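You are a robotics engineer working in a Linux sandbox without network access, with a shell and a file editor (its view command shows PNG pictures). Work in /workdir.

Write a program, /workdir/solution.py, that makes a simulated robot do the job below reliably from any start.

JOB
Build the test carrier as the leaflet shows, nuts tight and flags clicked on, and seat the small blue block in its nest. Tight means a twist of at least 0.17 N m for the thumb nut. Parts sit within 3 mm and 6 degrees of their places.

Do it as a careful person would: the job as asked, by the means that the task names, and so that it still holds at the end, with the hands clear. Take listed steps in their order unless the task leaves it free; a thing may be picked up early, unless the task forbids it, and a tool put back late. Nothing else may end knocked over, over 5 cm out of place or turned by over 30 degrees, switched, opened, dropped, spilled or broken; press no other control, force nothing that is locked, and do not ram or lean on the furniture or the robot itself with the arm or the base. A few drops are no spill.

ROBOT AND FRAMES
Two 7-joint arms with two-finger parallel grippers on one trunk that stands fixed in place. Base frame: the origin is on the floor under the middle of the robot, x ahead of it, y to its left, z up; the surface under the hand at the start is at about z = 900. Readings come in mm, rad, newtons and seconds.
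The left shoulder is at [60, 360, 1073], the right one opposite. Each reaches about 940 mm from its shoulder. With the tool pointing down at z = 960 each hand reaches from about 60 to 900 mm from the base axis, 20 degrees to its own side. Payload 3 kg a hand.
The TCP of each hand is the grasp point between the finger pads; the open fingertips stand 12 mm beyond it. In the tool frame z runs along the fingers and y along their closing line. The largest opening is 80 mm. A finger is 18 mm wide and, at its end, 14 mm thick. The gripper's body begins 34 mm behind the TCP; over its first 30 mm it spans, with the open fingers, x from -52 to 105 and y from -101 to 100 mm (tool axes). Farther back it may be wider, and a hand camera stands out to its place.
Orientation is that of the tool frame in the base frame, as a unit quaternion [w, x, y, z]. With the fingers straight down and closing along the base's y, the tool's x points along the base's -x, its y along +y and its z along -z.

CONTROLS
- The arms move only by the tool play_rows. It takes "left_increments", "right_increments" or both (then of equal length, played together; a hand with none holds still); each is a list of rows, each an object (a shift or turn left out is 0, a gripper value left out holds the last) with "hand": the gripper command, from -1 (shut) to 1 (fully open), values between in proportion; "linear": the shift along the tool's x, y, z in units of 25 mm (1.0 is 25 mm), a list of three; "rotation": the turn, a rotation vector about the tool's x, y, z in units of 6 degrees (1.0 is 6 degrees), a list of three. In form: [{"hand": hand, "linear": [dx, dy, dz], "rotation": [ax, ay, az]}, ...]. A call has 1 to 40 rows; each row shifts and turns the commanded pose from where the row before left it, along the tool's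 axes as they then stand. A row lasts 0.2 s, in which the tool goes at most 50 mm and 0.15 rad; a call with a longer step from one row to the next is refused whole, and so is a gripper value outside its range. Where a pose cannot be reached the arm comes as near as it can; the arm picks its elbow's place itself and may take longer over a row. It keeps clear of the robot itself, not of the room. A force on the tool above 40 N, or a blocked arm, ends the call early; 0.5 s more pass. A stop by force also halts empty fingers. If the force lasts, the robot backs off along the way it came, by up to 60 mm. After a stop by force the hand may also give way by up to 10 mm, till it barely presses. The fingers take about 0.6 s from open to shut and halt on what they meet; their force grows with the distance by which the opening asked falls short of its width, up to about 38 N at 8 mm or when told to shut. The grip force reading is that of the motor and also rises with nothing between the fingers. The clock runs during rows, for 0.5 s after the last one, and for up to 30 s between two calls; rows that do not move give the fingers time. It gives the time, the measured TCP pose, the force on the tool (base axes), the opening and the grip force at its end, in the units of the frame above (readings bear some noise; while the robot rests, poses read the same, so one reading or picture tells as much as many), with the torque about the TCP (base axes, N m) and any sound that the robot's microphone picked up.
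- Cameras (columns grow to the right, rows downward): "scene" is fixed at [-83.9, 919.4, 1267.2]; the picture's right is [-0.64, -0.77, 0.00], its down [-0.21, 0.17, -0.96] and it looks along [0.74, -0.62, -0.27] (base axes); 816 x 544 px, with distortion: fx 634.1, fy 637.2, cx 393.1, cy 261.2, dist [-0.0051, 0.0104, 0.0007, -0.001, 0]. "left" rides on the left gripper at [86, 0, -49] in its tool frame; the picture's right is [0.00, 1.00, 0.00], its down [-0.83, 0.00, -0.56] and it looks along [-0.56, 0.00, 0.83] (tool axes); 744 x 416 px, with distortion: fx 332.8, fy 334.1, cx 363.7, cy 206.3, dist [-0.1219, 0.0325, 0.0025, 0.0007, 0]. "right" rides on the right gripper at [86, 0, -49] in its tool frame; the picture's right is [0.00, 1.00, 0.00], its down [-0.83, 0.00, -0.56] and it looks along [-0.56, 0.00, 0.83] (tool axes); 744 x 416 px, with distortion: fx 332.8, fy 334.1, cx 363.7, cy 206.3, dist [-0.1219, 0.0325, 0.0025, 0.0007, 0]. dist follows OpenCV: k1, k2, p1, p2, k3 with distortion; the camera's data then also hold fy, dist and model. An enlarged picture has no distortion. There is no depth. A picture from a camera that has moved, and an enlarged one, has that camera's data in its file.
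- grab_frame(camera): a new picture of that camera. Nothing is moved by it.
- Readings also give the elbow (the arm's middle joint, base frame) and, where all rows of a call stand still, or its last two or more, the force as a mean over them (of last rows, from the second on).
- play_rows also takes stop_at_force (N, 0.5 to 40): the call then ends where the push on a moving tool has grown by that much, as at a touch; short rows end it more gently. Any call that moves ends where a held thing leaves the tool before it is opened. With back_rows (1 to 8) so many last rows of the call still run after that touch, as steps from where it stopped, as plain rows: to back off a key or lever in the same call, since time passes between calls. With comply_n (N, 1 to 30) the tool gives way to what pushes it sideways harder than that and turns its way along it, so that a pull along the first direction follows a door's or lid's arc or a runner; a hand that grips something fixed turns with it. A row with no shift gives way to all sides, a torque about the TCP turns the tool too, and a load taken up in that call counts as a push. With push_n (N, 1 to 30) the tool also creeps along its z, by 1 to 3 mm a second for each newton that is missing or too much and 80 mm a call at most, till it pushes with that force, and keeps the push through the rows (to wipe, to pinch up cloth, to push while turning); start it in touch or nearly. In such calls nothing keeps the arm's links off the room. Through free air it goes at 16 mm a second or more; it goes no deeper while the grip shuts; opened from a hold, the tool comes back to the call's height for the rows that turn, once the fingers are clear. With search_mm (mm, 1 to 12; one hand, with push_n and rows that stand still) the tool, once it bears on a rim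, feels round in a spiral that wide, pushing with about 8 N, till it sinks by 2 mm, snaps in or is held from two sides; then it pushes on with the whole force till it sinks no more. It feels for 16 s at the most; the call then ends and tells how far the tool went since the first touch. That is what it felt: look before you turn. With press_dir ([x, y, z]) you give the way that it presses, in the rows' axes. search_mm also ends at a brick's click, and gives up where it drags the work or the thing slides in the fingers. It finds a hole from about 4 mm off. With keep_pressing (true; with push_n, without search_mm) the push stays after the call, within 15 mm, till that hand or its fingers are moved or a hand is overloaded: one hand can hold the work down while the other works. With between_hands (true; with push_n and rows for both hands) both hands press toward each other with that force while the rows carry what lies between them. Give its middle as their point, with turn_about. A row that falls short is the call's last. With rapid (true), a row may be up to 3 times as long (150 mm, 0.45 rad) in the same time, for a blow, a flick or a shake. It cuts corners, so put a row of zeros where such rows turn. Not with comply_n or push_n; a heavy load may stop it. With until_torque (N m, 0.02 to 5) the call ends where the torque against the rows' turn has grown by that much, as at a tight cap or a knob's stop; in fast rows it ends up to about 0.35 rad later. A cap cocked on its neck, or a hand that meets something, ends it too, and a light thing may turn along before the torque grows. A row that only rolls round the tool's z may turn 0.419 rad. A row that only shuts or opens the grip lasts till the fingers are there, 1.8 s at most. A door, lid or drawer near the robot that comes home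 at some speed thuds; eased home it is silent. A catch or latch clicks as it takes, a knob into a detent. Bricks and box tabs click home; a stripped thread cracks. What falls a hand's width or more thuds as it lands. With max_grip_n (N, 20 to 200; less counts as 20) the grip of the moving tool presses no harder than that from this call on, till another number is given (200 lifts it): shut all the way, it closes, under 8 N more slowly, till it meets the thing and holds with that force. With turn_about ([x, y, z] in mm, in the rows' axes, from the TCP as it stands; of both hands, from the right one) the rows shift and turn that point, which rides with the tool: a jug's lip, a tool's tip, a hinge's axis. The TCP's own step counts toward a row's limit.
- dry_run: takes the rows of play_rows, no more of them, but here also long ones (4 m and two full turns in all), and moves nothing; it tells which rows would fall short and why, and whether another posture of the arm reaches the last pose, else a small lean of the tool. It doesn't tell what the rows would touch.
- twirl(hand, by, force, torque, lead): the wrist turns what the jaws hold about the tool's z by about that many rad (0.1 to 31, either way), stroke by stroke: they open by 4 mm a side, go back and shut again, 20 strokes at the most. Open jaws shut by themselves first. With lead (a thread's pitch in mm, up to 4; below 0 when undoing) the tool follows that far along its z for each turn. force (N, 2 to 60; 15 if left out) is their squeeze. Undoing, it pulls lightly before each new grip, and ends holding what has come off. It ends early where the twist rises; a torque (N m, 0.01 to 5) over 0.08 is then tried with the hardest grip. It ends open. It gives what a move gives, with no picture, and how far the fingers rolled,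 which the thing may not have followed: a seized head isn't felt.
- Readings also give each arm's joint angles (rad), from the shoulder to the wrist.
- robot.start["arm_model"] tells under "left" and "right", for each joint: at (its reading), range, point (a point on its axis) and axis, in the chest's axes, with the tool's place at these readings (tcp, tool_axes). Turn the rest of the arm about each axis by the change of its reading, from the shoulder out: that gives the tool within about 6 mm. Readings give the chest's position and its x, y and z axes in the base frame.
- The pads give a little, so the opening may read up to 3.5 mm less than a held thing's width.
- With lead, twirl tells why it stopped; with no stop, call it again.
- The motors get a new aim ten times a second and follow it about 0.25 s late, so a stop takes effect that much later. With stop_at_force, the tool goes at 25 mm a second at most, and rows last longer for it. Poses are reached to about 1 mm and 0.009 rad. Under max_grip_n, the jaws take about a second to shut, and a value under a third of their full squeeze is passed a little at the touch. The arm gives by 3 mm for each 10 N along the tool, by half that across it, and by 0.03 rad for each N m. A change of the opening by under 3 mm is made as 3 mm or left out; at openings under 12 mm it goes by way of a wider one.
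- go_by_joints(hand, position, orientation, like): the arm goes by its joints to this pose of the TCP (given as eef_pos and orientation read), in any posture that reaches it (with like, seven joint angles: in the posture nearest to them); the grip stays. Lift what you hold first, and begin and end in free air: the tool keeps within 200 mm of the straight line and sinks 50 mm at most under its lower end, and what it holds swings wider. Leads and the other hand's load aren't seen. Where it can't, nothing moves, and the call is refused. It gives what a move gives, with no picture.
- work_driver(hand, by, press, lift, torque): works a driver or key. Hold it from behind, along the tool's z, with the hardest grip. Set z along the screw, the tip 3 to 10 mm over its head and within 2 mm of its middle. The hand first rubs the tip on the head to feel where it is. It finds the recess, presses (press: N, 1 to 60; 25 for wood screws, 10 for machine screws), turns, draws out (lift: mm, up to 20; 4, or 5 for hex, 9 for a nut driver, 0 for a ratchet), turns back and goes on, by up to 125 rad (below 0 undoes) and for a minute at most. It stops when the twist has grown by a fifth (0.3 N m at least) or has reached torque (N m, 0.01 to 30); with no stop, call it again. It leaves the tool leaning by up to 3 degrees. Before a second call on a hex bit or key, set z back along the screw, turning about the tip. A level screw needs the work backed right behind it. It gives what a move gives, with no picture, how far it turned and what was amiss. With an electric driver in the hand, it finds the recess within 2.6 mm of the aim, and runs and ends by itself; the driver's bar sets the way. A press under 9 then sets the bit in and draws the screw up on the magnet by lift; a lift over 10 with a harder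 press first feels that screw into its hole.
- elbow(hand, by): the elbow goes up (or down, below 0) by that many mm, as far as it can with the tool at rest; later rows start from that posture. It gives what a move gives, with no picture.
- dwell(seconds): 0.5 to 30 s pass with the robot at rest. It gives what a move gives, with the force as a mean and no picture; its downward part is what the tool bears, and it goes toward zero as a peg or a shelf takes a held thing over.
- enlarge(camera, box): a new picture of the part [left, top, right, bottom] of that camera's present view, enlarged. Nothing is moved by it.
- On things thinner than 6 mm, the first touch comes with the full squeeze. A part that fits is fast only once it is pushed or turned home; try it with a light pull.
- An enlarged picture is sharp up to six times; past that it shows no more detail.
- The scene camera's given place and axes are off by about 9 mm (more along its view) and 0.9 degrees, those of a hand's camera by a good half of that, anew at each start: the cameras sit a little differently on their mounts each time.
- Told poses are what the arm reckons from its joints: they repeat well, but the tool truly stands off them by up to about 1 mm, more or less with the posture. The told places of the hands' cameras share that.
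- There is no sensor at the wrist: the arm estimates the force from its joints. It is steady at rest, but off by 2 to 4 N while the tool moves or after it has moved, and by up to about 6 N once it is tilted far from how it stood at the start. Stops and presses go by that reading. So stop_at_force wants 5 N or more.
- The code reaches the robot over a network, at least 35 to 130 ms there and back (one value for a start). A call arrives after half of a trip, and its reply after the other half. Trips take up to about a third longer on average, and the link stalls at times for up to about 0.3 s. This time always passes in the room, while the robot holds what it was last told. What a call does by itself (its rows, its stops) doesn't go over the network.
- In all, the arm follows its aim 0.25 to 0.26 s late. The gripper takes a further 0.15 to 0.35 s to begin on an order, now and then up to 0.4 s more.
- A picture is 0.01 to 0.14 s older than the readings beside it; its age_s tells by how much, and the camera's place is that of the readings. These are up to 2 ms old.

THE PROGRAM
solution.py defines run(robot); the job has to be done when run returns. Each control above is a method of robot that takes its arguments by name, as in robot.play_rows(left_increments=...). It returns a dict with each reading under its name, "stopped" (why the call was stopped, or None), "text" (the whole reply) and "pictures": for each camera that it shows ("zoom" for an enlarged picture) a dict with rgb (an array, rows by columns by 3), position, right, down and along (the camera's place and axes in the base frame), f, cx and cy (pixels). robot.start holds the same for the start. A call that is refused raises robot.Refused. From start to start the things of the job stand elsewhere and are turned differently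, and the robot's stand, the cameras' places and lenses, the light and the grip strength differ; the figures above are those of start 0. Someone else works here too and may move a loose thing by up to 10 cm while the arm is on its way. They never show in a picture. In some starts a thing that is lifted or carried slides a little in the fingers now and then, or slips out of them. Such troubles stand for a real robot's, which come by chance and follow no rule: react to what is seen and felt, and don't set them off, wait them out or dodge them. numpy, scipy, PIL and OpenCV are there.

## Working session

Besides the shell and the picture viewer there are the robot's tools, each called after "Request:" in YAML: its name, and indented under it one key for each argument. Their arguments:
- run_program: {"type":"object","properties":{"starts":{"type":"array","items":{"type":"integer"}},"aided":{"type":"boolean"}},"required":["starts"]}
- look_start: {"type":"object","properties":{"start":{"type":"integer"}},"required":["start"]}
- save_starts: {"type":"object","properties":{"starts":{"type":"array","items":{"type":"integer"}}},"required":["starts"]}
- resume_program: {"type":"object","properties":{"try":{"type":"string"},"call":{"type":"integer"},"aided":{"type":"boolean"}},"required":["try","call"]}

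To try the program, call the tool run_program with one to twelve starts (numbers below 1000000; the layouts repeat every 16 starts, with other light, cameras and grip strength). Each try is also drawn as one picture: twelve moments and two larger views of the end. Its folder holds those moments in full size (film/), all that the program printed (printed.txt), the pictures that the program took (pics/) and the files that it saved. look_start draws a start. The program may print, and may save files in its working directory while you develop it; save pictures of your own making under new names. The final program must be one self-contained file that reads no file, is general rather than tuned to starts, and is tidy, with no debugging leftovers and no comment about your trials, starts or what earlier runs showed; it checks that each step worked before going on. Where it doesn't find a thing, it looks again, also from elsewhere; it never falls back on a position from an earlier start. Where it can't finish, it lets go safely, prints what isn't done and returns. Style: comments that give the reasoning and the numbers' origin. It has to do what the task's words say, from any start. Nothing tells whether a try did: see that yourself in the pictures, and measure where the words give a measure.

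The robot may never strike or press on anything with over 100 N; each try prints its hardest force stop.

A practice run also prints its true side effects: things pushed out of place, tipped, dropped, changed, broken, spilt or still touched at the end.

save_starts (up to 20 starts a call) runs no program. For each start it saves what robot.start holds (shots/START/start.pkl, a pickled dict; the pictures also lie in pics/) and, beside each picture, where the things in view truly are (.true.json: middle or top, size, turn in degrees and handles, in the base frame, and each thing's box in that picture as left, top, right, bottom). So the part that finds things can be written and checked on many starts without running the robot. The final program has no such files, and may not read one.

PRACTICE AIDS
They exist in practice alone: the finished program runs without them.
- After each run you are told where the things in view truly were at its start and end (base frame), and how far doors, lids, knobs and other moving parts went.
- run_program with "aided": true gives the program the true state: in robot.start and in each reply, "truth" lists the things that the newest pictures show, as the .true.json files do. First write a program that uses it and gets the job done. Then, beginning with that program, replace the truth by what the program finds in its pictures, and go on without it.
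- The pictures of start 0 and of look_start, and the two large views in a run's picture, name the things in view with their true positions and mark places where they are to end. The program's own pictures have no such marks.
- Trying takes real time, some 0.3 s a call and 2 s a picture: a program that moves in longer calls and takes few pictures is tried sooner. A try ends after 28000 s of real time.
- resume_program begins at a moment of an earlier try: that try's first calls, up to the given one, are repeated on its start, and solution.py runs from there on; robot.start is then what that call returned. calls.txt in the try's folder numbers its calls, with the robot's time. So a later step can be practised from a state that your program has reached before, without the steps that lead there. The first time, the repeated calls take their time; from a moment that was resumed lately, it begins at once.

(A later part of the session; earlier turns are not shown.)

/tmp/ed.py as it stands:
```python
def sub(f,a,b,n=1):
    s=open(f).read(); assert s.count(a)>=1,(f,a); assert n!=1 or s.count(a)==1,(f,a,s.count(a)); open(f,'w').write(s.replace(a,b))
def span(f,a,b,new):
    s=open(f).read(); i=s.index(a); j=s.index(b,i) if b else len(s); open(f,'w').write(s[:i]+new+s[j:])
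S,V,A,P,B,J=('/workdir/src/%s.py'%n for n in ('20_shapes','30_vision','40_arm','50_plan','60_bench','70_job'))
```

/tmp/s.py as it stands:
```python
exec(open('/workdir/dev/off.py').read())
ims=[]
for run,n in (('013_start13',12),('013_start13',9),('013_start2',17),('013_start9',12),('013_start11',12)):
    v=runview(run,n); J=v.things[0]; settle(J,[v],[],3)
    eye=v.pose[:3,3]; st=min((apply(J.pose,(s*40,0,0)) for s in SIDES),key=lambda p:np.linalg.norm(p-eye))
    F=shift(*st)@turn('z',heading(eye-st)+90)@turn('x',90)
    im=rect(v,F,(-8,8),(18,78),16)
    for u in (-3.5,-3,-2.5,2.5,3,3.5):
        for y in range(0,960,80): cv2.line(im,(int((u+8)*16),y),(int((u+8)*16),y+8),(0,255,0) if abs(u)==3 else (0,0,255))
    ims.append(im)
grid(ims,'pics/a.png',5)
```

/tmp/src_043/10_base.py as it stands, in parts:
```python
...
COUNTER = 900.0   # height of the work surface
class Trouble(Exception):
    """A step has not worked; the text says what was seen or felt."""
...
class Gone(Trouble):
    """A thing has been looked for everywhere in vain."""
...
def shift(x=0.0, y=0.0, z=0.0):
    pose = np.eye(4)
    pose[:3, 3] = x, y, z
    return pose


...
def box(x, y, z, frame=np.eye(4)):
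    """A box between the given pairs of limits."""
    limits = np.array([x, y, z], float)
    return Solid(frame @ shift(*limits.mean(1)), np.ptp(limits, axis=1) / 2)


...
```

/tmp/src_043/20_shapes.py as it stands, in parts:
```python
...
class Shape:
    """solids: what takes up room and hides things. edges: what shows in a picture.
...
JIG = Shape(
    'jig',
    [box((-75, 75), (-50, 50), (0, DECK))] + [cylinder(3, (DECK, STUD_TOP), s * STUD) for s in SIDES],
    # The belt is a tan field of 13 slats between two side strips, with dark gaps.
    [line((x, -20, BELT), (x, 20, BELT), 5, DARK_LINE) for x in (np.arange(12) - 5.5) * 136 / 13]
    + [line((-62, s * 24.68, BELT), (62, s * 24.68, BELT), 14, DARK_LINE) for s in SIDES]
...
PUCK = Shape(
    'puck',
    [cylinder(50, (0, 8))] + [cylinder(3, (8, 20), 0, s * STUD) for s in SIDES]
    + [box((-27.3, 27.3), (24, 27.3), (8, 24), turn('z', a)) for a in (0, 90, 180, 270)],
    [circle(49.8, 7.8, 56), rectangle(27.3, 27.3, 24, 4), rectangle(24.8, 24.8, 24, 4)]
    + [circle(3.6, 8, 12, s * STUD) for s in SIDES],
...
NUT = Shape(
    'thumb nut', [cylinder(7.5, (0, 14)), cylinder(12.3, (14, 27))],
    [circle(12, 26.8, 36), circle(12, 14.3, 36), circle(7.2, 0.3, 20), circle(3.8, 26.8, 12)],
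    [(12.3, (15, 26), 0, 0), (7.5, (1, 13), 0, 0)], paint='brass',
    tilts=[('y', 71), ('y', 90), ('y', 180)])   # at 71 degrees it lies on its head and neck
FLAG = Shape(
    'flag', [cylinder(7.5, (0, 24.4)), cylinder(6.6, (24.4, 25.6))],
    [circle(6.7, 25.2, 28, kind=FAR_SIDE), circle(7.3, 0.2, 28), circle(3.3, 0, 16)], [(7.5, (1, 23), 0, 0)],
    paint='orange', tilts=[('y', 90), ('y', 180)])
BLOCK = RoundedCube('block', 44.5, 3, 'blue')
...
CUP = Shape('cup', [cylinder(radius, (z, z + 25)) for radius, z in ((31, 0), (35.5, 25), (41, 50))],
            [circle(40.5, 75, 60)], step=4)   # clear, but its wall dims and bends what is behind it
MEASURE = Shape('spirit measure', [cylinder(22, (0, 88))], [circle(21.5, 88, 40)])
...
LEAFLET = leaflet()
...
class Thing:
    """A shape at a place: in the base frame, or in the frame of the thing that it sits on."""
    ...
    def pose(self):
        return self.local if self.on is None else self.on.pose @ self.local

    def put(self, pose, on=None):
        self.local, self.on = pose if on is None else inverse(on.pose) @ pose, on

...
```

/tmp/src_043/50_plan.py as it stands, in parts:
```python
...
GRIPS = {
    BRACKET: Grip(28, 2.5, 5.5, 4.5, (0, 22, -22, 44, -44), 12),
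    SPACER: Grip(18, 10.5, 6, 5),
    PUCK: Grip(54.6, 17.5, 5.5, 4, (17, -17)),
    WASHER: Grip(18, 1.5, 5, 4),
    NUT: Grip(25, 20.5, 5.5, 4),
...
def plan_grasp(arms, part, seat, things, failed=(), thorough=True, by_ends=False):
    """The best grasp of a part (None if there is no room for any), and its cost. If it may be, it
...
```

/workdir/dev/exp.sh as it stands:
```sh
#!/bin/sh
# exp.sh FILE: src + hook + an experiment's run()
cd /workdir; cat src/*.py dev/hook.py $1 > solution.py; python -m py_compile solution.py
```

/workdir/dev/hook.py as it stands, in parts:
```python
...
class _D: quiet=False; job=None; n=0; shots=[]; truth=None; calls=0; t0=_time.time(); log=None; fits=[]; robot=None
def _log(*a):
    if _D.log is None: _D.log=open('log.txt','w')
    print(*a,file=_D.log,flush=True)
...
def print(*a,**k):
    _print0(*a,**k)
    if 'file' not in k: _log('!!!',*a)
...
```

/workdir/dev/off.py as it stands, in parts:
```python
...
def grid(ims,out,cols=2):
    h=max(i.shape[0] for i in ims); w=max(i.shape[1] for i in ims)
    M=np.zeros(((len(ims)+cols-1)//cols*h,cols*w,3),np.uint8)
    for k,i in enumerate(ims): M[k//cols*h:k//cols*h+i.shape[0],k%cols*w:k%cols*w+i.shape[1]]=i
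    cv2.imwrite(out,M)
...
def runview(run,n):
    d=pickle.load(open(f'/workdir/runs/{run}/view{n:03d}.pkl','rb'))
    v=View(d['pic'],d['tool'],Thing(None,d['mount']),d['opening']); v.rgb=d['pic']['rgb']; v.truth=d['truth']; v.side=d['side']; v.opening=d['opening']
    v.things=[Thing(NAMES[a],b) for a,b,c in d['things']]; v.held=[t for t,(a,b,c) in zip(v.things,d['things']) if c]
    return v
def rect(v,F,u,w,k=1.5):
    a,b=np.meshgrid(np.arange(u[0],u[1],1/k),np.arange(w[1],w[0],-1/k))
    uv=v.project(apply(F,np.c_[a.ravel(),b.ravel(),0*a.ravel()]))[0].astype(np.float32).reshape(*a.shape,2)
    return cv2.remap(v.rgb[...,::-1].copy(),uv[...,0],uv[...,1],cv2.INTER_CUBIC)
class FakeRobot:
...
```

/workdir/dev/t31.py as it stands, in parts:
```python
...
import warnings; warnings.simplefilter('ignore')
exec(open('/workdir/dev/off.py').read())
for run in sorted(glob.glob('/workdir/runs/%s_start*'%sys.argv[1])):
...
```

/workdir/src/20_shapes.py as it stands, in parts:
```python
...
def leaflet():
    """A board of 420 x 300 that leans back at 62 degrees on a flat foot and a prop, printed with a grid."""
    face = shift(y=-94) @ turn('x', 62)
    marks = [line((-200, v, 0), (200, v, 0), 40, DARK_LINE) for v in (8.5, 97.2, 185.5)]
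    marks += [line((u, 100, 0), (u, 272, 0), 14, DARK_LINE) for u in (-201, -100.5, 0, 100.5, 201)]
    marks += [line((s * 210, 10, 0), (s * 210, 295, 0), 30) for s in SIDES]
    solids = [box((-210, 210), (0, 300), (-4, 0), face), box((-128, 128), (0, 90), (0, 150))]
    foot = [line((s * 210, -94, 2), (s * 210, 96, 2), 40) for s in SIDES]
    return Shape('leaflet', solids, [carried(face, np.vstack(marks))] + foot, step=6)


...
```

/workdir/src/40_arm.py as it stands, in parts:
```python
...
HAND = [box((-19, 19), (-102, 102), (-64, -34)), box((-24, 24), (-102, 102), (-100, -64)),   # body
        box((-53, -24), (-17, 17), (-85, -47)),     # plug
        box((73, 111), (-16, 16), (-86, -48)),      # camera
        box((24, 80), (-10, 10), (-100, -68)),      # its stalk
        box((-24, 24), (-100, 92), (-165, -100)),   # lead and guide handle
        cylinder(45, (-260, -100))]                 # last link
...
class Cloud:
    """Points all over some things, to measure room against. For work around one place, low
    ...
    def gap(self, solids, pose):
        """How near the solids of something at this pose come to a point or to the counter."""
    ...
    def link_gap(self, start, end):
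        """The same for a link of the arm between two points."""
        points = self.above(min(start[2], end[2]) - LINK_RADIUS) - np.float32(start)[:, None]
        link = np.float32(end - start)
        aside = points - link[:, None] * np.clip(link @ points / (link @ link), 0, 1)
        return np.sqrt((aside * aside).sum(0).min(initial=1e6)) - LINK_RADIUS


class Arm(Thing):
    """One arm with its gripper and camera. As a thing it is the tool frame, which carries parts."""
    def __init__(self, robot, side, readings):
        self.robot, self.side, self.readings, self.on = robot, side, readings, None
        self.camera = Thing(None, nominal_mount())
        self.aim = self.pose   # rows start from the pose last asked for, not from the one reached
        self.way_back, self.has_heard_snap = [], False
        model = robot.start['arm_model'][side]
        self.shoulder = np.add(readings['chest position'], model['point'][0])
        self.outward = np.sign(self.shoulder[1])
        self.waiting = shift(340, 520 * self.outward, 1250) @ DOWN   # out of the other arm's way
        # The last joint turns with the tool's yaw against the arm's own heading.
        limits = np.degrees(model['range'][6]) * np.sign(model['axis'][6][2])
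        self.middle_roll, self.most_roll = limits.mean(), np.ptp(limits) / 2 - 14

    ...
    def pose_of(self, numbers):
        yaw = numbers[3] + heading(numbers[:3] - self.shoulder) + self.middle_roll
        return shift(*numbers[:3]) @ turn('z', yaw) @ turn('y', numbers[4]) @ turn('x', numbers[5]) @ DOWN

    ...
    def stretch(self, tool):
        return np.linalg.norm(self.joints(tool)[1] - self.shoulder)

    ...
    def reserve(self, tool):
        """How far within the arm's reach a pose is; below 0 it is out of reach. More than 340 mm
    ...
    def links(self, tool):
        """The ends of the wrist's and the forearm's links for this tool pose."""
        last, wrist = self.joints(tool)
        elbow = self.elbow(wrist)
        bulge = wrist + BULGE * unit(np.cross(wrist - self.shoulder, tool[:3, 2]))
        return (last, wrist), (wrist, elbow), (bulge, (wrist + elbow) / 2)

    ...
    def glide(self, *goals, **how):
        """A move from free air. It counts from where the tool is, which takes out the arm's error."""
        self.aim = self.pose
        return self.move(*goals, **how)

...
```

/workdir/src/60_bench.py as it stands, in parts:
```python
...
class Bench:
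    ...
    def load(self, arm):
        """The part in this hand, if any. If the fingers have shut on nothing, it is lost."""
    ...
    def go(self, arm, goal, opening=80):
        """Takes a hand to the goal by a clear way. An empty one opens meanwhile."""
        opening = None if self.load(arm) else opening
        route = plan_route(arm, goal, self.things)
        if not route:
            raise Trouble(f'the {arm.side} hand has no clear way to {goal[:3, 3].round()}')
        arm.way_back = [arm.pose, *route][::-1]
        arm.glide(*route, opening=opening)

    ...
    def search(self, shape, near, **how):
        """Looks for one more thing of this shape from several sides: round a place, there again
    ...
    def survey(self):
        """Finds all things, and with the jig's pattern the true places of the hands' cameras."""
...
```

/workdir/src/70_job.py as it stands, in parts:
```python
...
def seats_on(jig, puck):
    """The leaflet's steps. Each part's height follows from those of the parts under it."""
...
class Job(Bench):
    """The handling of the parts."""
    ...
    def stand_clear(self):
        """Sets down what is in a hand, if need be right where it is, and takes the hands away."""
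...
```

```bash
cd /workdir; cat > /tmp/e2.py <<'E'
exec(open('/tmp/ed.py').read())
sub(S,'''    """A board of 420 x 300 that leans back at 62 degrees on a flat foot and a prop, printed with a grid."""''',
'''    """A board of 420 x 300 that leans back at 62 degrees on a flat foot and two props, printed with a
    grid. The hands also keep out of the space behind its top edge, as far back as the foot goes."""''')
sub(S,'''    solids = [box((-210, 210), (0, 300), (-4, 0), face), box((-128, 128), (0, 90), (0, 150))]
''','''    solids = [box((-210, 210), (0, 300), (-4, 0), face), box((-128, 128), (0, 90), (0, 150)),
              box((-210, 210), (50, 96), (150, 266))]
''')
E
python /tmp/e2.py; cat > /tmp/t3.py <<'E'
exec(open('/workdir/dev/off.py').read())
import copy
OLD=Shape('leaflet',LEAFLET.solids[:2],[LEAFLET.edges],step=6)
runs={}
for r in sorted(glob.glob('runs/04[34]_start*')+glob.glob('runs/036_start*')):
    if os.path.exists(r+'/view020.pkl'): runs[int(r.split('start')[1])%16]=r[5:]
print(sorted(runs))
for k in sorted(runs)[int(sys.argv[1])::2]:
    n=next(n for n in range(12,30) if len(runview(runs[k],n).things)>15)
    things=runview(runs[k],n).things
    R=FakeRobot(k); rd=dict(R.start); arms=[Arm(R,s,rd) for s in('left','right')]
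    L=[t for t in things if t.shape is LEAFLET][0]; jig=[t for t in things if t.shape is JIG][0]; puck=[t for t in things if t.shape is PUCK][0]
    seats=seats_on(jig,puck); out=[]
    for part in [t for t in things if t.shape in GRIPS and t.shape not in(FLAG,BLOCK) and t.pose[1,3]>L.pose[1,3]-430]:
        seat=[s for s in seats if s.shape is part.shape][0]; c=[]
        for sh in OLD,LEAFLET:
            L.shape=sh; L.put(L.pose); th=[Thing(t.shape,t.pose) if t is L else t for t in things]
            g,cost=plan_grasp(arms,part,seat,th); c.append((round(cost,1),round(g.room,1) if g else None))
        out.append((part.shape.name,c[0]) if c[0]==c[1] else (part.shape.name,'CHANGED',c))
    print(k,runs[k],str(out).replace('np.float64','').replace('np.float32',''),flush=True)
E
export OMP_NUM_THREADS=1 OPENBLAS_NUM_THREADS=1; (timeout 500 python /tmp/t3.py 0 > /tmp/t3a.txt 2>&1 &) ; timeout 500 python /tmp/t3.py 1; sleep 15; cat /tmp/t3a.txt
```

```text
[0, 1, 2, 3, 4, 5, 6, 7, 8, 9, 10, 11, 12, 13, 14, 15]
1 044_start1105 [('bracket', ((24.6), (8.6))), ('washer', ((3.8), (5.8)))]
3 043_start1075 [('bracket', ((24.5), (7.0))), ('washer', ((0.7), (8.2)))]
5 043_start1077 [('bracket', 'CHANGED', [((47.2), (6.1)), ((77.8), (0.5))]), ('spacer', ((2.3), (10.5))), ('spacer', ((11.6), (7.0)))]
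7 044_start1095 [('bracket', 'CHANGED', [((45.1), (2.7)), ((82.7), (-1.6))]), ('washer', ((8.6), (5.6))), ('washer', ((0.9), (10.8)))]
9 044_start1097 [('bracket', 'CHANGED', [((17.9), (7.2)), ((40.6), (2.8))]), ('washer', ((0.5), (8.2))), ('washer', ((0.7), (7.0)))]
11 044_start1099 [('bracket', 'CHANGED', [((24.3), (7.1)), ((30.8), (6.1))])]
13 044_start1101 [('bracket', ((29.1), (8.6))), ('washer', ((1.0), (8.2)))]
15 044_start1103 [('bracket', ((20.5), (12.0))), ('washer', ((0.7), (8.2)))]
[0, 1, 2, 3, 4, 5, 6, 7, 8, 9, 10, 11, 12, 13, 14, 15]
0 044_start1104 [('bracket', ((18.6), (15.4))), ('spacer', ((1.7), (10.5)))]
2 043_start1090 [('bracket', ((39.8), (7.8))), ('washer', ((0.7), (8.2))), ('washer', ((0.7), (8.2))), ('spacer', ((16.1), (12.0)))]
4 044_start1108 [('bracket', ((42.2), (4.0))), ('spacer', ((1.7), (10.5)))]
6 043_start1094 [('bracket', ((67.6), (0.6))), ('washer', ((0.7), (8.2)))]
8 044_start1096 [('bracket', 'CHANGED', [((6.5), (7.0)), ((16.8), (7.1))]), ('thumb nut', ((4.4), (7.6))), ('washer', ((0.5), (8.2))), ('washer', ((8.0), (5.8))), ('spacer', ((3.9), (6.4)))]
10 044_start1098 [('bracket', ((32.9), (8.4))), ('washer', ((0.6), (8.2))), ('washer', ((0.9), (8.2))), ('spacer', ((16.1), (8.6)))]
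12 043_start1084 [('bracket', ((18.6), (7.1))), ('washer', ((0.7), (8.2))), ('washer', ((3.7), (5.9))), ('spacer', ((1.9), (7.0)))]
14 044_start1102 [('bracket', ((22.0), (6.4))), ('washer', ((0.4), (8.2)))]
```

```bash
cd /workdir; grep -n "Gone" src/*.py; n=$(grep -n "stopped 9 mm short" runs/044_start1105/log.txt | head -1 | cut -d: -f1); sed -n "$((n-14)),$((n+6))p" runs/044_start1105/log.txt | sed 's/play_ //; s/  */ /g' | cut -c1-190; echo; n=$(grep -n "block is not in its place" runs/044_start1105/log.txt | head -1 | cut -d: -f1); sed -n "1,$((n+22))p" runs/044_start1105/log.txt | tac | awk '{print} /> pick block/{c++; if(c==2) exit}' | tac | grep -v "^     fit v.*block" | sed 's/play_ //; s/  */ /g' | cut -c1-190
```

```text
src/10_base.py:32:class Gone(Trouble):
src/60_bench.py:147:        raise Gone(f'the {shape.name} is nowhere to be seen')
src/70_job.py:399:            except Gone:
 #359 look 76 right
 fit v76 0.94 jig [637.5 47.5 900.1 90. 0. -0. ] ERR [-0.5 -0.5 0.6] yaw 0.0 truetilt 0; bracket [637.7 47.1 923.7 89.9 0. -0. ] ERR [-0.3 -0.9 0.2] yaw -0.1 truetilt 0; puck [637.7 47.7 944
 fit v76 0.82 flag [597.6 48.1 953.3 14.5 -0. -0.2] ERR [-0.4 0.2 -0.9] yaw 0.0 truetilt 0;
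> pick block [1839 real, 61 cpu]
> choose_grasp block [1839 real, 61 cpu]
 grasp left yaw 180 bends [-13. -10.4 46.3 -6.3 4. 0. 0. ] room 1.6 cost 64.0
 #360 t758 r n34 hand80 [ 341.1 -520.7 1250.6 -14.9 -0.1 0.1] F [-1.7, 2.1, 1.1] w 79.8 J [-1.2, -0.8, 0.4] sw 139 (16s) 
 #361 t766 l n40 hand60 [ 826.1 80.9 1095.8 -122. 45.7 -8.9] F [0.2, 0.7, 1.0] w 59.8 J [0.1, 0.6, 0.4] sw 54 (8s) 
 #362 t768 l n5 [ 901.8 8.7 1047.7 -122.1 45.8 -8.9] F [0.5, 2.4, 1.3] w 59.8 J [0.3, 1.1, 0.4] sw 23 (1s) 
 #363 look 77 left
 recheck v77 cup 0.0; block 0.3; ERR [ 0.4 -0.1 0.2] yaw 0.1 truetilt 0
 #364 t769 l n3 hand60 [ 901.9 8.8 1047.4 -122.1 45.8 -8.9] F [0.6, 2.4, 1.3] w 59.8 J [0.3, 1.1, 0.4] sw 23 (1s) 
 #365 t774 l n18 stop10 [ 902.3 6.7 971.9 -121.7 46.4 -8.5] F [0.1, 1.8, -1.1] w 59.8 J [0.3, 1.2, 0.4] sw 26 (5s) the left forearm leant on something, up to 17 N
 #366 t776 l n7 [ 902.1 10.2 1039.5 -122.4 45.6 -9.7] F [-0.8, 2.1, -0.4] w 59.8 J [0.3, 1.1, 0.4] sw 22 (3s) the left forearm leant on something, up to 17 N
!!! Setback: the left hand stopped 9 mm short (None).
> pick block [1886 real, 70 cpu]
> choose_grasp block [1886 real, 70 cpu]
 grasp right yaw 180 bends [ 13. 0. 32. -14. 4. 0. 0.] room 4.4 cost 52.3
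 #367 t792 l n40 hand80 [ 457.4 423.8 1249.9 14.8 -0.3 -0.2] F [0.6, 2.1, -0.1] w 80.1 J [-0.5, -0.5, 0.3] sw 49 (16s) 
 #368 t794 l n6 [ 342.7 522.8 1249.5 14.9 0.1 -0. ] F [-1.3, 2.2, 0.2] w 80.1 J [-0.7, -0.7, 0.1] sw 30 (3s) 
 #369 t803 r n40 hand60 [ 879. 1.4 1045.2 109.7 31. -16. ] F [-0.3, 0.3, 2.5] w 59.8 J [0.1, 1.2, 1.0] sw 51 (9s) 

> pick block [1886 real, 70 cpu]
> choose_grasp block [1886 real, 70 cpu]
 grasp right yaw 180 bends [ 13. 0. 32. -14. 4. 0. 0.] room 4.4 cost 52.3
 #367 t792 l n40 hand80 [ 457.4 423.8 1249.9 14.8 -0.3 -0.2] F [0.6, 2.1, -0.1] w 80.1 J [-0.5, -0.5, 0.3] sw 49 (16s) 
 #368 t794 l n6 [ 342.7 522.8 1249.5 14.9 0.1 -0. ] F [-1.3, 2.2, 0.2] w 80.1 J [-0.7, -0.7, 0.1] sw 30 (3s) 
 #369 t803 r n40 hand60 [ 879. 1.4 1045.2 109.7 31. -16. ] F [-0.3, 0.3, 2.5] w 59.8 J [0.1, 1.2, 1.0] sw 51 (9s) 
 #370 look 78 right
 recheck v78 cup 0.7; block 0.4; ERR [ 0.6 -0.5 0.2] yaw 0.3 truetilt 0
 #371 t804 r n3 hand60 [ 879.5 1.2 1045.2 109.7 31. -16. ] F [-0.2, -0.2, 1.9] w 59.8 J [0.1, 1.2, 1.0] sw 50 (2s) 
 #372 t808 r n18 stop10 [879.5 0.8 961.4 109.8 31. -16. ] F [0.1, 0.2, 1.8] w 59.8 J [0.0, 1.3, 1.0] sw 66 (4s) 
 #373 look 79 right
 #374 t810 r n3 [877.2 3. 963.8 109.3 31.2 -16.5] F [0.8, -0.5, 1.9] w 59.8 J [0.0, 1.3, 1.0] sw 71 (1s) 
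 #375 t811 r n4 stop10 [876.5 3.5 947.7 109.2 31.2 -16.6] F [-0.7, -0.5, 3.2] w 59.8 J [0.0, 1.3, 0.9] sw 71 (1s) 
 #376 t813 r n1 hand0 [876.7 3.4 948. 109.2 30.9 -16.8] F [-0.3, 0.6, 2.2] w 46.9 J [0.0, 1.3, 0.9] sw 71 (2s) 
 #377 t818 r n22 stop15 [ 877. 3.2 1047.4 109.2 30.8 -16.8] F [-0.7, 0.5, 0.7] w 46.9 J [0.0, 1.2, 1.0] sw 53 (6s) 
 #378 look 80 right
 hold v80 0.85 moved [-0.13 0.09 1.67 12.21 -2.69 10.33] [889.4 18.1 999.4 6. 3.4 16.2] ERR [-1.7 4.1 -1.3] yaw 1.0 truetilt 1
> place block [1947 real, 79 cpu]
 #379 t821 r n9 [ 620.8 48.4 1048.4 101.6 34.9 2.8] F [0.3, 0.5, 1.2] w 46.9 J [-0.2, 0.5, 1.1] sw 120 (6s) 
 #380 look 81 right
 hold v81 0.87 moved [ 0.49 0.07 -0.27 -0.33 -0.23 0.16] [637.6 47.4 999.8 -1.1 0.2 -0.6] ERR [-1.3 3.6 -1.9] yaw -0.1 truetilt 16
 fit v81 0.96 jig [637.9 47.4 900.6 89.9 0. -0. ] ERR [-0.1 -0.6 1.1] yaw -0.1 truetilt 0; bracket [638.2 47.1 924.2 89.8 0. -0. ] ERR [ 0.2 -0.9 0.7] yaw -0.2 truetilt 0; puck [638. 47.7 94
 #381 t824 r n6 [ 621.3 48.8 1023.9 102. 35.3 2.4] F [-0.9, 1.3, 5.2] w 46.9 J [-0.2, 0.5, 1.0] sw 124 (4s) 
 #382 t825 r n3 [ 619.4 49.1 1022.6 102. 35.5 2.7] F [-1.6, 2.0, 10.1] w 46.9 J [-0.2, 0.5, 1.0] sw 123 (4s) 
 #383 t826 r n5 stop6 [ 619.7 49.2 1022.3 101.7 35.2 2.6] F [-1.5, 1.7, 3.8] w 46.9 J [-0.2, 0.5, 1.0] sw 122 (5s) stopped in row 4 (right hand): the force on the tool changed by as much as 
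 #384 t827 r n1 stop12 [ 619.8 49.4 1022.2 101.8 35.1 2.8] F [-1.7, 1.8, 10.3] w 46.9 J [-0.2, 0.5, 1.0] sw 123 (3s) 
> ease_past block [1970 real, 79 cpu]
 #385 t832 r n24 [ 620.1 49.9 1016.5 101.3 34.9 1.5] F [-1.3, 6.2, 2.6] w 46.2 J [-0.2, 0.6, 1.0] sw 123 (18s) 
 #386 t838 r n24 [ 620. 49.3 1013.6 101.7 35.1 1.9] F [-0.1, 4.3, 1.5] w 45.8 J [-0.2, 0.5, 1.0] sw 122 (19s) 
 #387 t839 r n4 [ 620. 49. 1013. 101.5 35.2 1.8] F [-0.1, 3.7, 3.1] w 45.8 J [-0.2, 0.5, 1.0] sw 121 (6s) 
 #388 look 82 right
 hold v82 0.71 moved [-0.98 0.03 2.16 -0.67 -5.04 -0.08] [633.6 48.1 961.1 -1.1 4.9 -0.6] ERR [-5.5 2.3 -9.7] yaw 2.9 truetilt 22
 #389 t841 r n3 stop10 [ 619.8 49.1 1012.9 101.8 35.5 2.2] F [-0.6, 4.7, 2.4] w 45.8 J [-0.2, 0.5, 1.0] sw 120 (6s) stopped in row 3 (right hand): the force on the tool changed by as much as
 #390 t843 r n1 hand55 [ 620.5 48. 1012.3 101.8 35. 2.2] F [-1.1, 0.9, 2.3] w 54.9 J [-0.2, 0.5, 1.0] sw 121 (6s) 
 #391 t844 r n5 [ 620.4 47.9 1048.5 101.8 35. 2.2] F [-1.0, 1.0, 2.0] w 54.9 J [-0.2, 0.5, 1.0] sw 112 (4s) 
> inspect block [2030 real, 80 cpu]
 #392 look 83 right
 fit v83 0.75 jig [638.2 47.3 900.7 90.1 0. -0. ] ERR [ 0.2 -0.7 1.2] yaw 0.1 truetilt 0; bracket [638.5 47. 924.3 90. 0. -0. ] ERR [ 0.5 -1. 0.8] yaw -0.0 truetilt 0; puck [638.4 47.7 945.5
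 #393 t847 r n8 hand80 [ 653.9 47.3 1050. 100.3 0.2 -0.2] F [-1.4, 0.4, 1.0] w 79.8 J [-0.1, 0.8, 1.1] sw 114 (3s) 
 #394 look 84 right
 #395 t850 r n13 hand80 [ 642.4 32.2 1050.3 26.2 -0. 0.2] F [-0.7, 1.7, 1.7] w 79.8 J [-0.0, 0.7, 0.9] sw 94 (3s) 
 #396 look 85 right
 #397 t853 r n11 hand80 [ 627.9 37.6 1049.9 -35. 0. 0.3] F [0.0, 0.2, 1.6] w 79.8 J [0.1, 0.6, 0.7] sw 74 (3s) 
 #398 look 86 right
 fit v84 0.88 jig [637.9 47.2 900.1 89.8 0. -0. ] ERR [-0.1 -0.8 0.6] yaw -0.2 truetilt 0; bracket [638.2 46.8 923.7 89.7 0. -0. ] ERR [ 0.2 -1.2 0.2] yaw -0.3 truetilt 0; puck [638.2 47.5 9
 fit v85 0.85 jig [637.6 47.7 900.2 90. 0. -0. ] ERR [-0.4 -0.3 0.7] yaw -0.0 truetilt 0; bracket [637.8 47.4 923.8 89.9 0. -0. ] ERR [-0.2 -0.6 0.3] yaw -0.1 truetilt 0; puck [637.8 47.7 94
 fit v86 0.83 jig [637.3 47.7 900.5 90.2 0. -0. ] ERR [-0.7 -0.3 1. ] yaw 0.2 truetilt 0; bracket [637.5 47.5 924.1 90. 0. -0. ] ERR [-0.5 -0.5 0.6] yaw 0.0 truetilt 0; puck [637.3 47.7 945.
 fit v84 0.88 jig [638. 47.2 900.1 89.9 0. -0. ] ERR [-0. -0.8 0.6] yaw -0.1 truetilt 0; bracket [638.2 47. 923.7 89.8 0. -0. ] ERR [ 0.2 -1. 0.2] yaw -0.2 truetilt 0; puck [638.1 47.4 944.9
> relocate block [2046 real, 81 cpu]
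> search [2046 real, 81 cpu]
 #399 t856 r n8 hand80 [ 481.9 -108.4 1110.6 -30.8 -20.1 -0.2] F [-1.7, 0.3, 1.6] w 79.8 J [-0.2, -0.5, 0.7] sw 97 (4s) 
 #400 look 87 right
 #401 t860 r n14 hand80 [ 448.9 157.9 1109.5 -128.2 -20. -0.4] F [-2.4, 0.7, 1.7] w 79.8 J [-1.1, -0.8, 1.7] sw 172 (4s) 
 #402 look 88 right
 #403 t864 r n20 hand80 [ 339.4 -521. 1307. -14.9 -0.1 0.3] F [-0.5, -0.6, 0.6] w 79.8 J [-0.4, -0.7, -0.1] sw 25 (5s) 
 #404 t866 r go_by n0 [ 339.4 -521. 1307. -14.9 -0.1 0.3] F [-0.3, 0.8, -0.1] w 79.8 J [-0.5, -0.7, -0.0] sw 1 (2s) 
 #405 t872 r n27 hand80 [ 643.4 38.6 1110.3 40.4 20. -0.2] F [-2.2, 1.4, 2.3] w 79.8 J [0.3, 0.6, 0.6] sw 52 (8s) 
 #406 look 89 right
 recheck v87 jig 0.7; bracket rest 0.7; washer rail 0.3; ERR [-0.6 -0.4 0.6] yaw 0.2 truetilt 0
 #407 t884 r n8 hand80 [ 699.7 -59.2 1040.3 50.1 -20.1 -0.1] F [-1.0, 0.5, 0.8] w 79.8 J [-0.2, 0.7, 0.7] sw 72 (12s) 
 #408 look 90 right
 #409 t887 r n11 hand80 [ 577. -59. 1040. -15.4 -19.8 0. ] F [0.0, 0.1, 0.4] w 79.8 J [-0.2, 0.1, 0.7] sw 13 (3s) 
 #410 look 91 right
 #411 t890 r n13 hand80 [ 518.4 79.2 1039.6 -103.8 -20. -0. ] F [-1.2, 1.2, 2.5] w 79.8 J [0.3, 0.3, 0.6] sw 44 (3s) 
 #412 look 92 right
 recheck v90 jig 0.4; bracket rest 1.4; washer rail 0.3; ERR [-0.4 -0.2 0.6] yaw 0.2 truetilt 0
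 #413 t904 r n25 hand80 [ 727.4 -46.2 1110.2 65.1 20. 0.2] F [-1.4, 1.1, 2.1] w 79.8 J [0.0, 0.7, 0.8] sw 75 (14s) 
 #414 look 93 right
 #415 t907 r n12 hand80 [ 696.2 -130.1 1109.8 10.2 -0.1 -0.2] F [-1.2, 0.5, 1.6] w 79.8 J [-0.3, 0.5, 0.8] sw 73 (3s) 
 #416 look 94 right
 #417 t910 r n11 hand80 [ 673.7 -52.6 1109.5 -56.9 10.1 -0.1] F [-0.8, 1.9, 2.0] w 79.8 J [0.1, 0.7, 0.6] sw 47 (3s) 
 #418 look 95 right
 recheck v93 jig 0.9; cup 2.9;
 #419 t923 r n8 hand80 [ 486.1 52.3 1111.3 -89.1 -10. 0.2] F [-1.2, 1.1, 1.6] w 79.8 J [0.0, 0.1, 0.8] sw 13 (13s) 
 #420 look 96 right
 #421 t927 r n14 hand80 [ 576.5 -158.7 1110. 8.8 -20. -0. ] F [0.8, -0.6, 0.4] w 79.8 J [-0.0, -0.1, 0.3] sw 13 (5s) 
 #422 look 97 right
 #423 t931 r n15 hand80 [ 641.5 48.3 1109.2 70.1 19.9 0.3] F [-1.8, 1.1, 1.9] w 79.8 J [0.3, 0.5, 0.5] sw 43 (5s) 
 #424 look 98 right
 recheck v96 jig 0.8; bracket rest 1.5; washer rail 0.0;
 #425 t945 r n16 hand80 [ 647.1 73.7 1110.2 -21.6 -10.2 -0.2] F [-1.1, -0.3, 1.4] w 79.8 J [0.3, 0.5, 0.4] sw 31 (16s) 
 #426 look 99 right
 #427 t949 r n13 hand80 [ 507.6 256.3 1110.3 -113.8 -19.8 -0.2] F [-1.5, -0.2, 1.3] w 79.8 J [0.9, 0.7, 0.1] sw 15 (3s) 
 #428 look 100 right
 #429 t954 r n23 hand80 [ 338. -519.6 1248.4 -15. -0.3 -0.1] F [-1.9, 0.4, 0.8] w 79.8 J [0.3, -0.9, -0.5] sw 185 (5s) 
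 #430 t960 l n23 hand80 [ 720.9 205.3 1110.7 -16.7 20.2 0.1] F [0.3, 3.0, 1.2] w 80.1 J [-0.0, 0.6, 0.5] sw 48 (6s) 
 #431 look 101 left
 recheck v99 jig 1.2; leaflet 1.7; cup 0.9; cup 2.2; bracket rest 1.3;
 #432 t975 l n7 hand80 [ 626.7 61.9 1111.3 12.4 19.7 -0.1] F [-0.6, 2.2, 0.4] w 80.1 J [0.1, 0.6, 0.6] sw 54 (16s) 
 #433 look 102 left
 #434 t978 l n11 hand80 [ 622.2 57.9 1109.6 73.5 20. 0. ] F [1.8, 3.6, 0.9] w 80.1 J [0.1, 0.6, 0.5] sw 38 (2s) 
 #435 look 103 left
 #436 t983 l n22 hand80 [ 633.6 58.3 1110.1 -62.1 20.2 -0.2] F [0.7, 3.1, 0.6] w 80.1 J [-0.1, 0.3, 0.8] sw 61 (5s) 
 #437 look 104 left
 recheck v102 jig 0.7; bracket rest 0.6; washer rail 1.0;
 found block [640.6 56.2 963.3 9. -17.6 -4.6] truth [([635.0, 53.0, 989.0], -90.0, 29)]
!!! Setback: the block is not in its place.
> pick block [2286 real, 147 cpu]
> choose_grasp block [2286 real, 147 cpu]
 grasp left yaw 0 bends [0 0 0 0 0 0 0] room 16.8 cost 1.4
 #438 t999 l n24 hand60 [ 628.5 57.3 1066.6 80.4 -0.2 -4.6] F [0.6, 5.8, -0.3] w 59.8 J [0.0, 0.3, 0.5] sw 34 (16s) 
 #439 look 105 left
 recheck v105 jig 0.5; bracket rest 0.4; block 2.1; washer rail 0.0; ERR [ 1. 4.4 -4.6] yaw 5.0 truetilt 29
 #440 t1001 l n3 hand60 [ 630.5 58.8 1065.8 76.4 -0.2 -4.6] F [0.8, 2.0, -0.5] w 59.8 J [-0.0, 0.3, 0.6] sw 40 (2s) 
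 #441 t1003 l n10 stop10 [ 630.2 58.4 1021.7 76.4 -0.2 -4.6] F [-0.1, 2.7, 1.5] w 59.8 J [-0.0, 0.4, 0.6] sw 45 (3s) 
 #442 look 106 left
```

```bash
cd /workdir; sed -i 's/box((-210, 210), (50, 96), (150, 266))/box((-135, 135), (50, 96), (150, 266))/' src/20_shapes.py; export OMP_NUM_THREADS=1 OPENBLAS_NUM_THREADS=1; (timeout 500 python /tmp/t3.py 0 > /tmp/t3a.txt 2>&1 &) ; timeout 500 python /tmp/t3.py 1 | grep CHANGED; sleep 5; grep CHANGED /tmp/t3a.txt; grep -l "leant on" runs/0[234]*/log.txt; cat > /tmp/t4.py <<'E'
exec(open('/workdir/dev/off.py').read())
v=runview('044_start1105',77)
R=FakeRobot(1105); arm=Arm(R,'left',dict(R.start))
for num in ([901.9,8.8,1047.4,-122.1,45.8,-8.9],[902.3,6.7,971.9,-121.7,46.4,-8.5],[902.3,6.7,960,-121.7,46.4,-8.5]):
    T=arm.pose_of(np.array(num)); print(num, 'stretch',arm.stretch(T).round(), 'reserve', arm.reserve(T))
    for a,b in arm.links(T):
        print('   link',a.round(0),b.round(0),[(t.shape.name,round(float(Cloud([t]).link_gap(a,b)),1)) for t in v.things if Cloud([t]).link_gap(a,b)<60])
    print('   hand',[(t.shape.name,round(float(Cloud([t]).gap(HAND,T)),1)) for t in v.things if Cloud([t]).gap(HAND,T)<20])
print([(t.shape.name,t.pose[:3,3].round()) for t in v.things if t.shape in (CUP,MEASURE,LEAFLET,JIG)])
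E
python /tmp/t4.py; grep -n "leant" runs/0[234]*/log.txt | sed 's/play_ //; s/  */ /g' | cut -c1-220 | head -20
```

```text
runs/044_start1105/log.txt
[901.9, 8.8, 1047.4, -122.1, 45.8, -8.9] stretch 714.0 reserve 1.240405551623212
   link [ 752.    2. 1190.] [ 700.   51. 1138.] []
   link [ 700.   51. 1138.] [ 347.  221. 1145.] []
   link [ 727.  113. 1169.] [ 523.  136. 1142.] []
   hand []
[902.3, 6.7, 971.9, -121.7, 46.4, -8.5] stretch 711.0 reserve 3.9709426325266577
   link [ 751.    1. 1113.] [ 702.   53. 1062.] []
   link [ 702.   53. 1062.] [ 351.  221. 1121.] []
   link [ 731.  114. 1096.] [ 527.  137. 1092.] []
   hand []
[902.3, 6.7, 960, -121.7, 46.4, -8.5] stretch 712.0 reserve 3.699820023905204
   link [ 751.    1. 1101.] [ 702.   54. 1051.] [('cup', 52.8), ('thumb nut', 35.9), ('thumb nut', 40.5), ('flag', 18.4)]
   link [ 702.   54. 1051.] [ 352.  221. 1115.] [('cup', 52.8), ('thumb nut', 21.8), ('thumb nut', 37.9), ('flag', 18.4), ('flag', 40.4)]
   link [ 732.  114. 1085.] [ 527.  137. 1083.] []
   hand [('cup', 14.8)]
[('jig', array([637.,  47., 900.])), ('leaflet', array([612., 484., 900.])), ('cup', array([801., 221., 900.])), ('cup', array([810.,  99., 900.])), ('spirit measure', array([810., 330., 900.]))]
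runs/044_start1105/log.txt:551: #365 t774 l n18 stop10 [ 902.3 6.7 971.9 -121.7 46.4 -8.5] F [0.1, 1.8, -1.1] w 59.8 J [0.3, 1.2, 0.4] sw 26 (5s) the left forearm leant on something, up to 17 N
runs/044_start1105/log.txt:552: #366 t776 l n7 [ 902.1 10.2 1039.5 -122.4 45.6 -9.7] F [-0.8, 2.1, -0.4] w 59.8 J [0.3, 1.1, 0.4] sw 22 (3s) the left forearm leant on something, up to 17 N
```

```bash
cd /workdir; cat > /tmp/e3.py <<'E'
exec(open('/tmp/ed.py').read())
sub('/workdir/src/10_base.py','''class Gone(Trouble):
    """A thing has been looked for everywhere in vain."""''','''class DeadEnd(Trouble):
    """Trying again would be in vain, or would do harm."""''')
sub(B,"raise Gone(","raise DeadEnd(")
sub(J,"except Gone:","except DeadEnd:")
sub(A,"self.way_back, self.has_heard_snap = [], False","self.way_back, self.has_heard_snap, self.knocks = [], False, 0")
sub(A,'''            self.aim = self.pose
            raise Trouble(f"the {self.side} hand stopped {miss:.0f} mm short ({reply['stopped']})")
''','''            self.aim = self.pose
            self.knocks += bool(reply['stopped'])   # a second one shows that things are not as they are thought to be
            kind = DeadEnd if self.knocks > 1 else Trouble
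            raise kind(f"the {self.side} hand stopped {miss:.0f} mm short ({reply['stopped'] or 'no force stop'})")
''')
sub(B,'''        """Takes a hand to the goal by a clear way. An empty one opens meanwhile."""
        opening = None if self.load(arm) else opening
''','''        """Takes a hand to the goal by a clear way. An empty one opens meanwhile. One with a part
        goes gently, so that the part is not flung far if it falls."""
        opening, speed = (None, 100) if self.load(arm) else (opening, 200)
''')
sub(B,"arm.glide(*route, opening=opening)","arm.glide(*route, opening=opening, speed=speed)")
sub(S,'''grid. The hands also keep out of the space behind its top edge, as far back as the foot goes."""''','''grid. The hands keep out of all the space behind it between the props, up to its full height."""''')
E
python /tmp/e3.py; ./build.sh dev; awk 'length>120' src/*.py; sed -n 168,182p src/20_shapes.py; grep -h "passed its limit\|blocked" runs/0[234]*/log.txt | grep -v "^!!!" | sed 's/play_ //; s/  */ /g' | cut -c1-150; grep -c "passed its limit\|blocked" runs/0[234]*/log.txt | grep -v ":0"; cat dev/drop.py | head -50
```

```text
2204 solution.py

def leaflet():
    """A board of 420 x 300 that leans back at 62 degrees on a flat foot and two props, printed with a
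    grid. The hands keep out of all the space behind it between the props, up to its full height."""
    face = shift(y=-94) @ turn('x', 62)
    marks = [line((-200, v, 0), (200, v, 0), 40, DARK_LINE) for v in (8.5, 97.2, 185.5)]
    marks += [line((u, 100, 0), (u, 272, 0), 14, DARK_LINE) for u in (-201, -100.5, 0, 100.5, 201)]
    marks += [line((s * 210, 10, 0), (s * 210, 295, 0), 30) for s in SIDES]
    solids = [box((-210, 210), (0, 300), (-4, 0), face), box((-128, 128), (0, 90), (0, 150)),
              box((-135, 135), (50, 96), (150, 266))]
    foot = [line((s * 210, -94, 2), (s * 210, 96, 2), 40) for s in SIDES]
    return Shape('leaflet', solids, [carried(face, np.vstack(marks))] + foot, step=6)


LEAFLET = leaflet()
 #83 t199 l n1 hand0 [543.4 207.7 929.9 34.9 -0.4 10.4] F [-0.6, 0.1, 4.2] w 15.2 J [0.1, 0.1, 0.2] sw 10 (1s) stopped in row 1 (left hand): the force
 #270 t734 l n5 [ 697.7 401.6 1178.4 -98.7 10.4 -1.6] F [-1.1, 3.0, 1.2] w 79.7 J [0.1, 0.2, -0.2] sw 5 (1s) stopped in row 2 (left hand): the force o
 #333 t1002 l n9 [ 675.8 382.9 1176.4 -98.8 9.5 -0.5] F [0.7, 1.3, 0.0] w 79.7 J [0.2, 0.1, -0.3] sw 4 (2s) stopped in row 5 (left hand): the force on
 #396 t1262 l n10 [ 676.7 383.5 1177. -98.7 9.7 0.1] F [1.3, 2.4, 0.0] w 79.7 J [0.3, 0.1, -0.3] sw 7 (2s) stopped in row 6 (left hand): the force on 
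 #458 t1514 l n10 [ 705.3 409.9 1177.1 -98.1 11.4 -1.2] F [-0.9, -1.8, 3.6] w 79.4 J [-0.1, 0.2, 0.0] sw 4 (2s) stopped in row 7 (left hand): the forc
 #523 t1785 l n10 [ 702.2 411.1 1157.3 -98.8 9.9 -0.1] F [0.0, -0.3, -0.5] w 79.7 J [0.0, 0.2, -0.1] sw 1 (2s) stopped in row 7 (left hand): the force
 #586 t2054 l n5 [ 712.1 424.3 1147.6 -98.8 10.2 -0.5] F [0.0, 1.6, 0.8] w 79.7 J [-0.3, 0.2, 0.2] sw 14 (2s) stopped in row 3 (left hand): the force 
runs/026_start76/log.txt:1
runs/044_start1095/log.txt:12
# ---- drop practice (dev only)
class _Done(Exception): pass
_wd0=Job.withdraw
_D.drop=0
def _wd(self,arm,way):
    part=self.load(arm)
    if part and _D.drop and len(way)>1:
        _D.drop-=1; rng=_D.rng; h=rng.uniform(35,85); tilt=rng.choice([0,0,20,40])*rng.choice([-1,1])
        top=way[-1]; p=raised(top,way[0][2,3]+h-top[2,3])
        arm.move(*[w for w in way[1:-1] if w[2,3]<p[2,3]],p,speed=60)
        q=p@shift(*rng.uniform(-10,10,2),0)@turn('y',tilt)@turn('x',rng.uniform(-6,6))
        if arm.room([q],80,Cloud(self.others(part),q))>3: arm.move(q,speed=60)
        else: tilt=0
        _log('!!! DROP',part.shape.name,'h %.0f tilt %d'%(h,tilt),_desc(part.pose))
        self.lose(part); arm.grip(GRIPS[part.shape].width+8); arm.move(p,top); return
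    return _wd0(self,arm,way)
Job.withdraw=_wd
def _place_stub(self,part,seat):
    placing,cost=plan_placing(part.on,part.local,seat,Cloud(self.others(part),seat.pose))
    if cost>1.5*RELAY or abs(tilt_of(part.local))>60: return self.set_aside(part,seat)
    _log('!!! RECOVERED',part.shape.name,'tilt %.0f'%tilt_of(part.local)); self.set_aside(part); raise _Done()
def _run_drop(robot,n):
    _D.rng=np.random.default_rng(n+_SEED); job=Job(robot); job.survey(); puck,=job.all(PUCK); Job.place=_place_stub
    seats=list({s.shape:s for s in seats_on(job.jig,puck)}.values()); _D.rng.shuffle(order:=list(range(len(seats))))
    global TRIES; TRIES=7
    for k in order:
        _D.drop=1
        if _time.time()-_D.t0>_LIMIT: break
        try: job.mount(seats[k])
        except _Done: pass
        except Trouble as e:
            print('GAVE UP',e)
            for t in list(job.lost): job.lost.remove(t); job.seen.remove(t)
            try: job.stand_clear()
            except Trouble as e: print('stand clear:',e); break
        except Exception: print(_tb.format_exc()); break
    job.stand_clear()
_run1=run
def run(robot):
    n=int(_os.getcwd().split('start')[-1]); _log('layout',n,_os.getcwd())
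    if n not in _DROPS: return _run1(robot)
    try: _run_drop(robot,n)
    except Exception: print(_tb.format_exc())
    _log('END [%.0f real, %.0f cpu]'%(_time.time()-_D.t0,_time.process_time()))
```

```bash
cd /workdir; cat > /tmp/x_search.py <<'E'

def run(robot):
    job=Job(robot)
    try:
        job.survey()
        try: job.search(NUT, shift(536,-123), stances=[shift(z=COUNTER)])
        except Trouble as e: print(type(e).__name__, e)
        job.stand_clear()
    except Exception: print(_tb.format_exc())
    _log('END [%.0f real, %.0f cpu]'%(_time.time()-_D.t0,_time.process_time()))
E
dev/exp.sh /tmp/x_search.py
```

```text
(no output)
```

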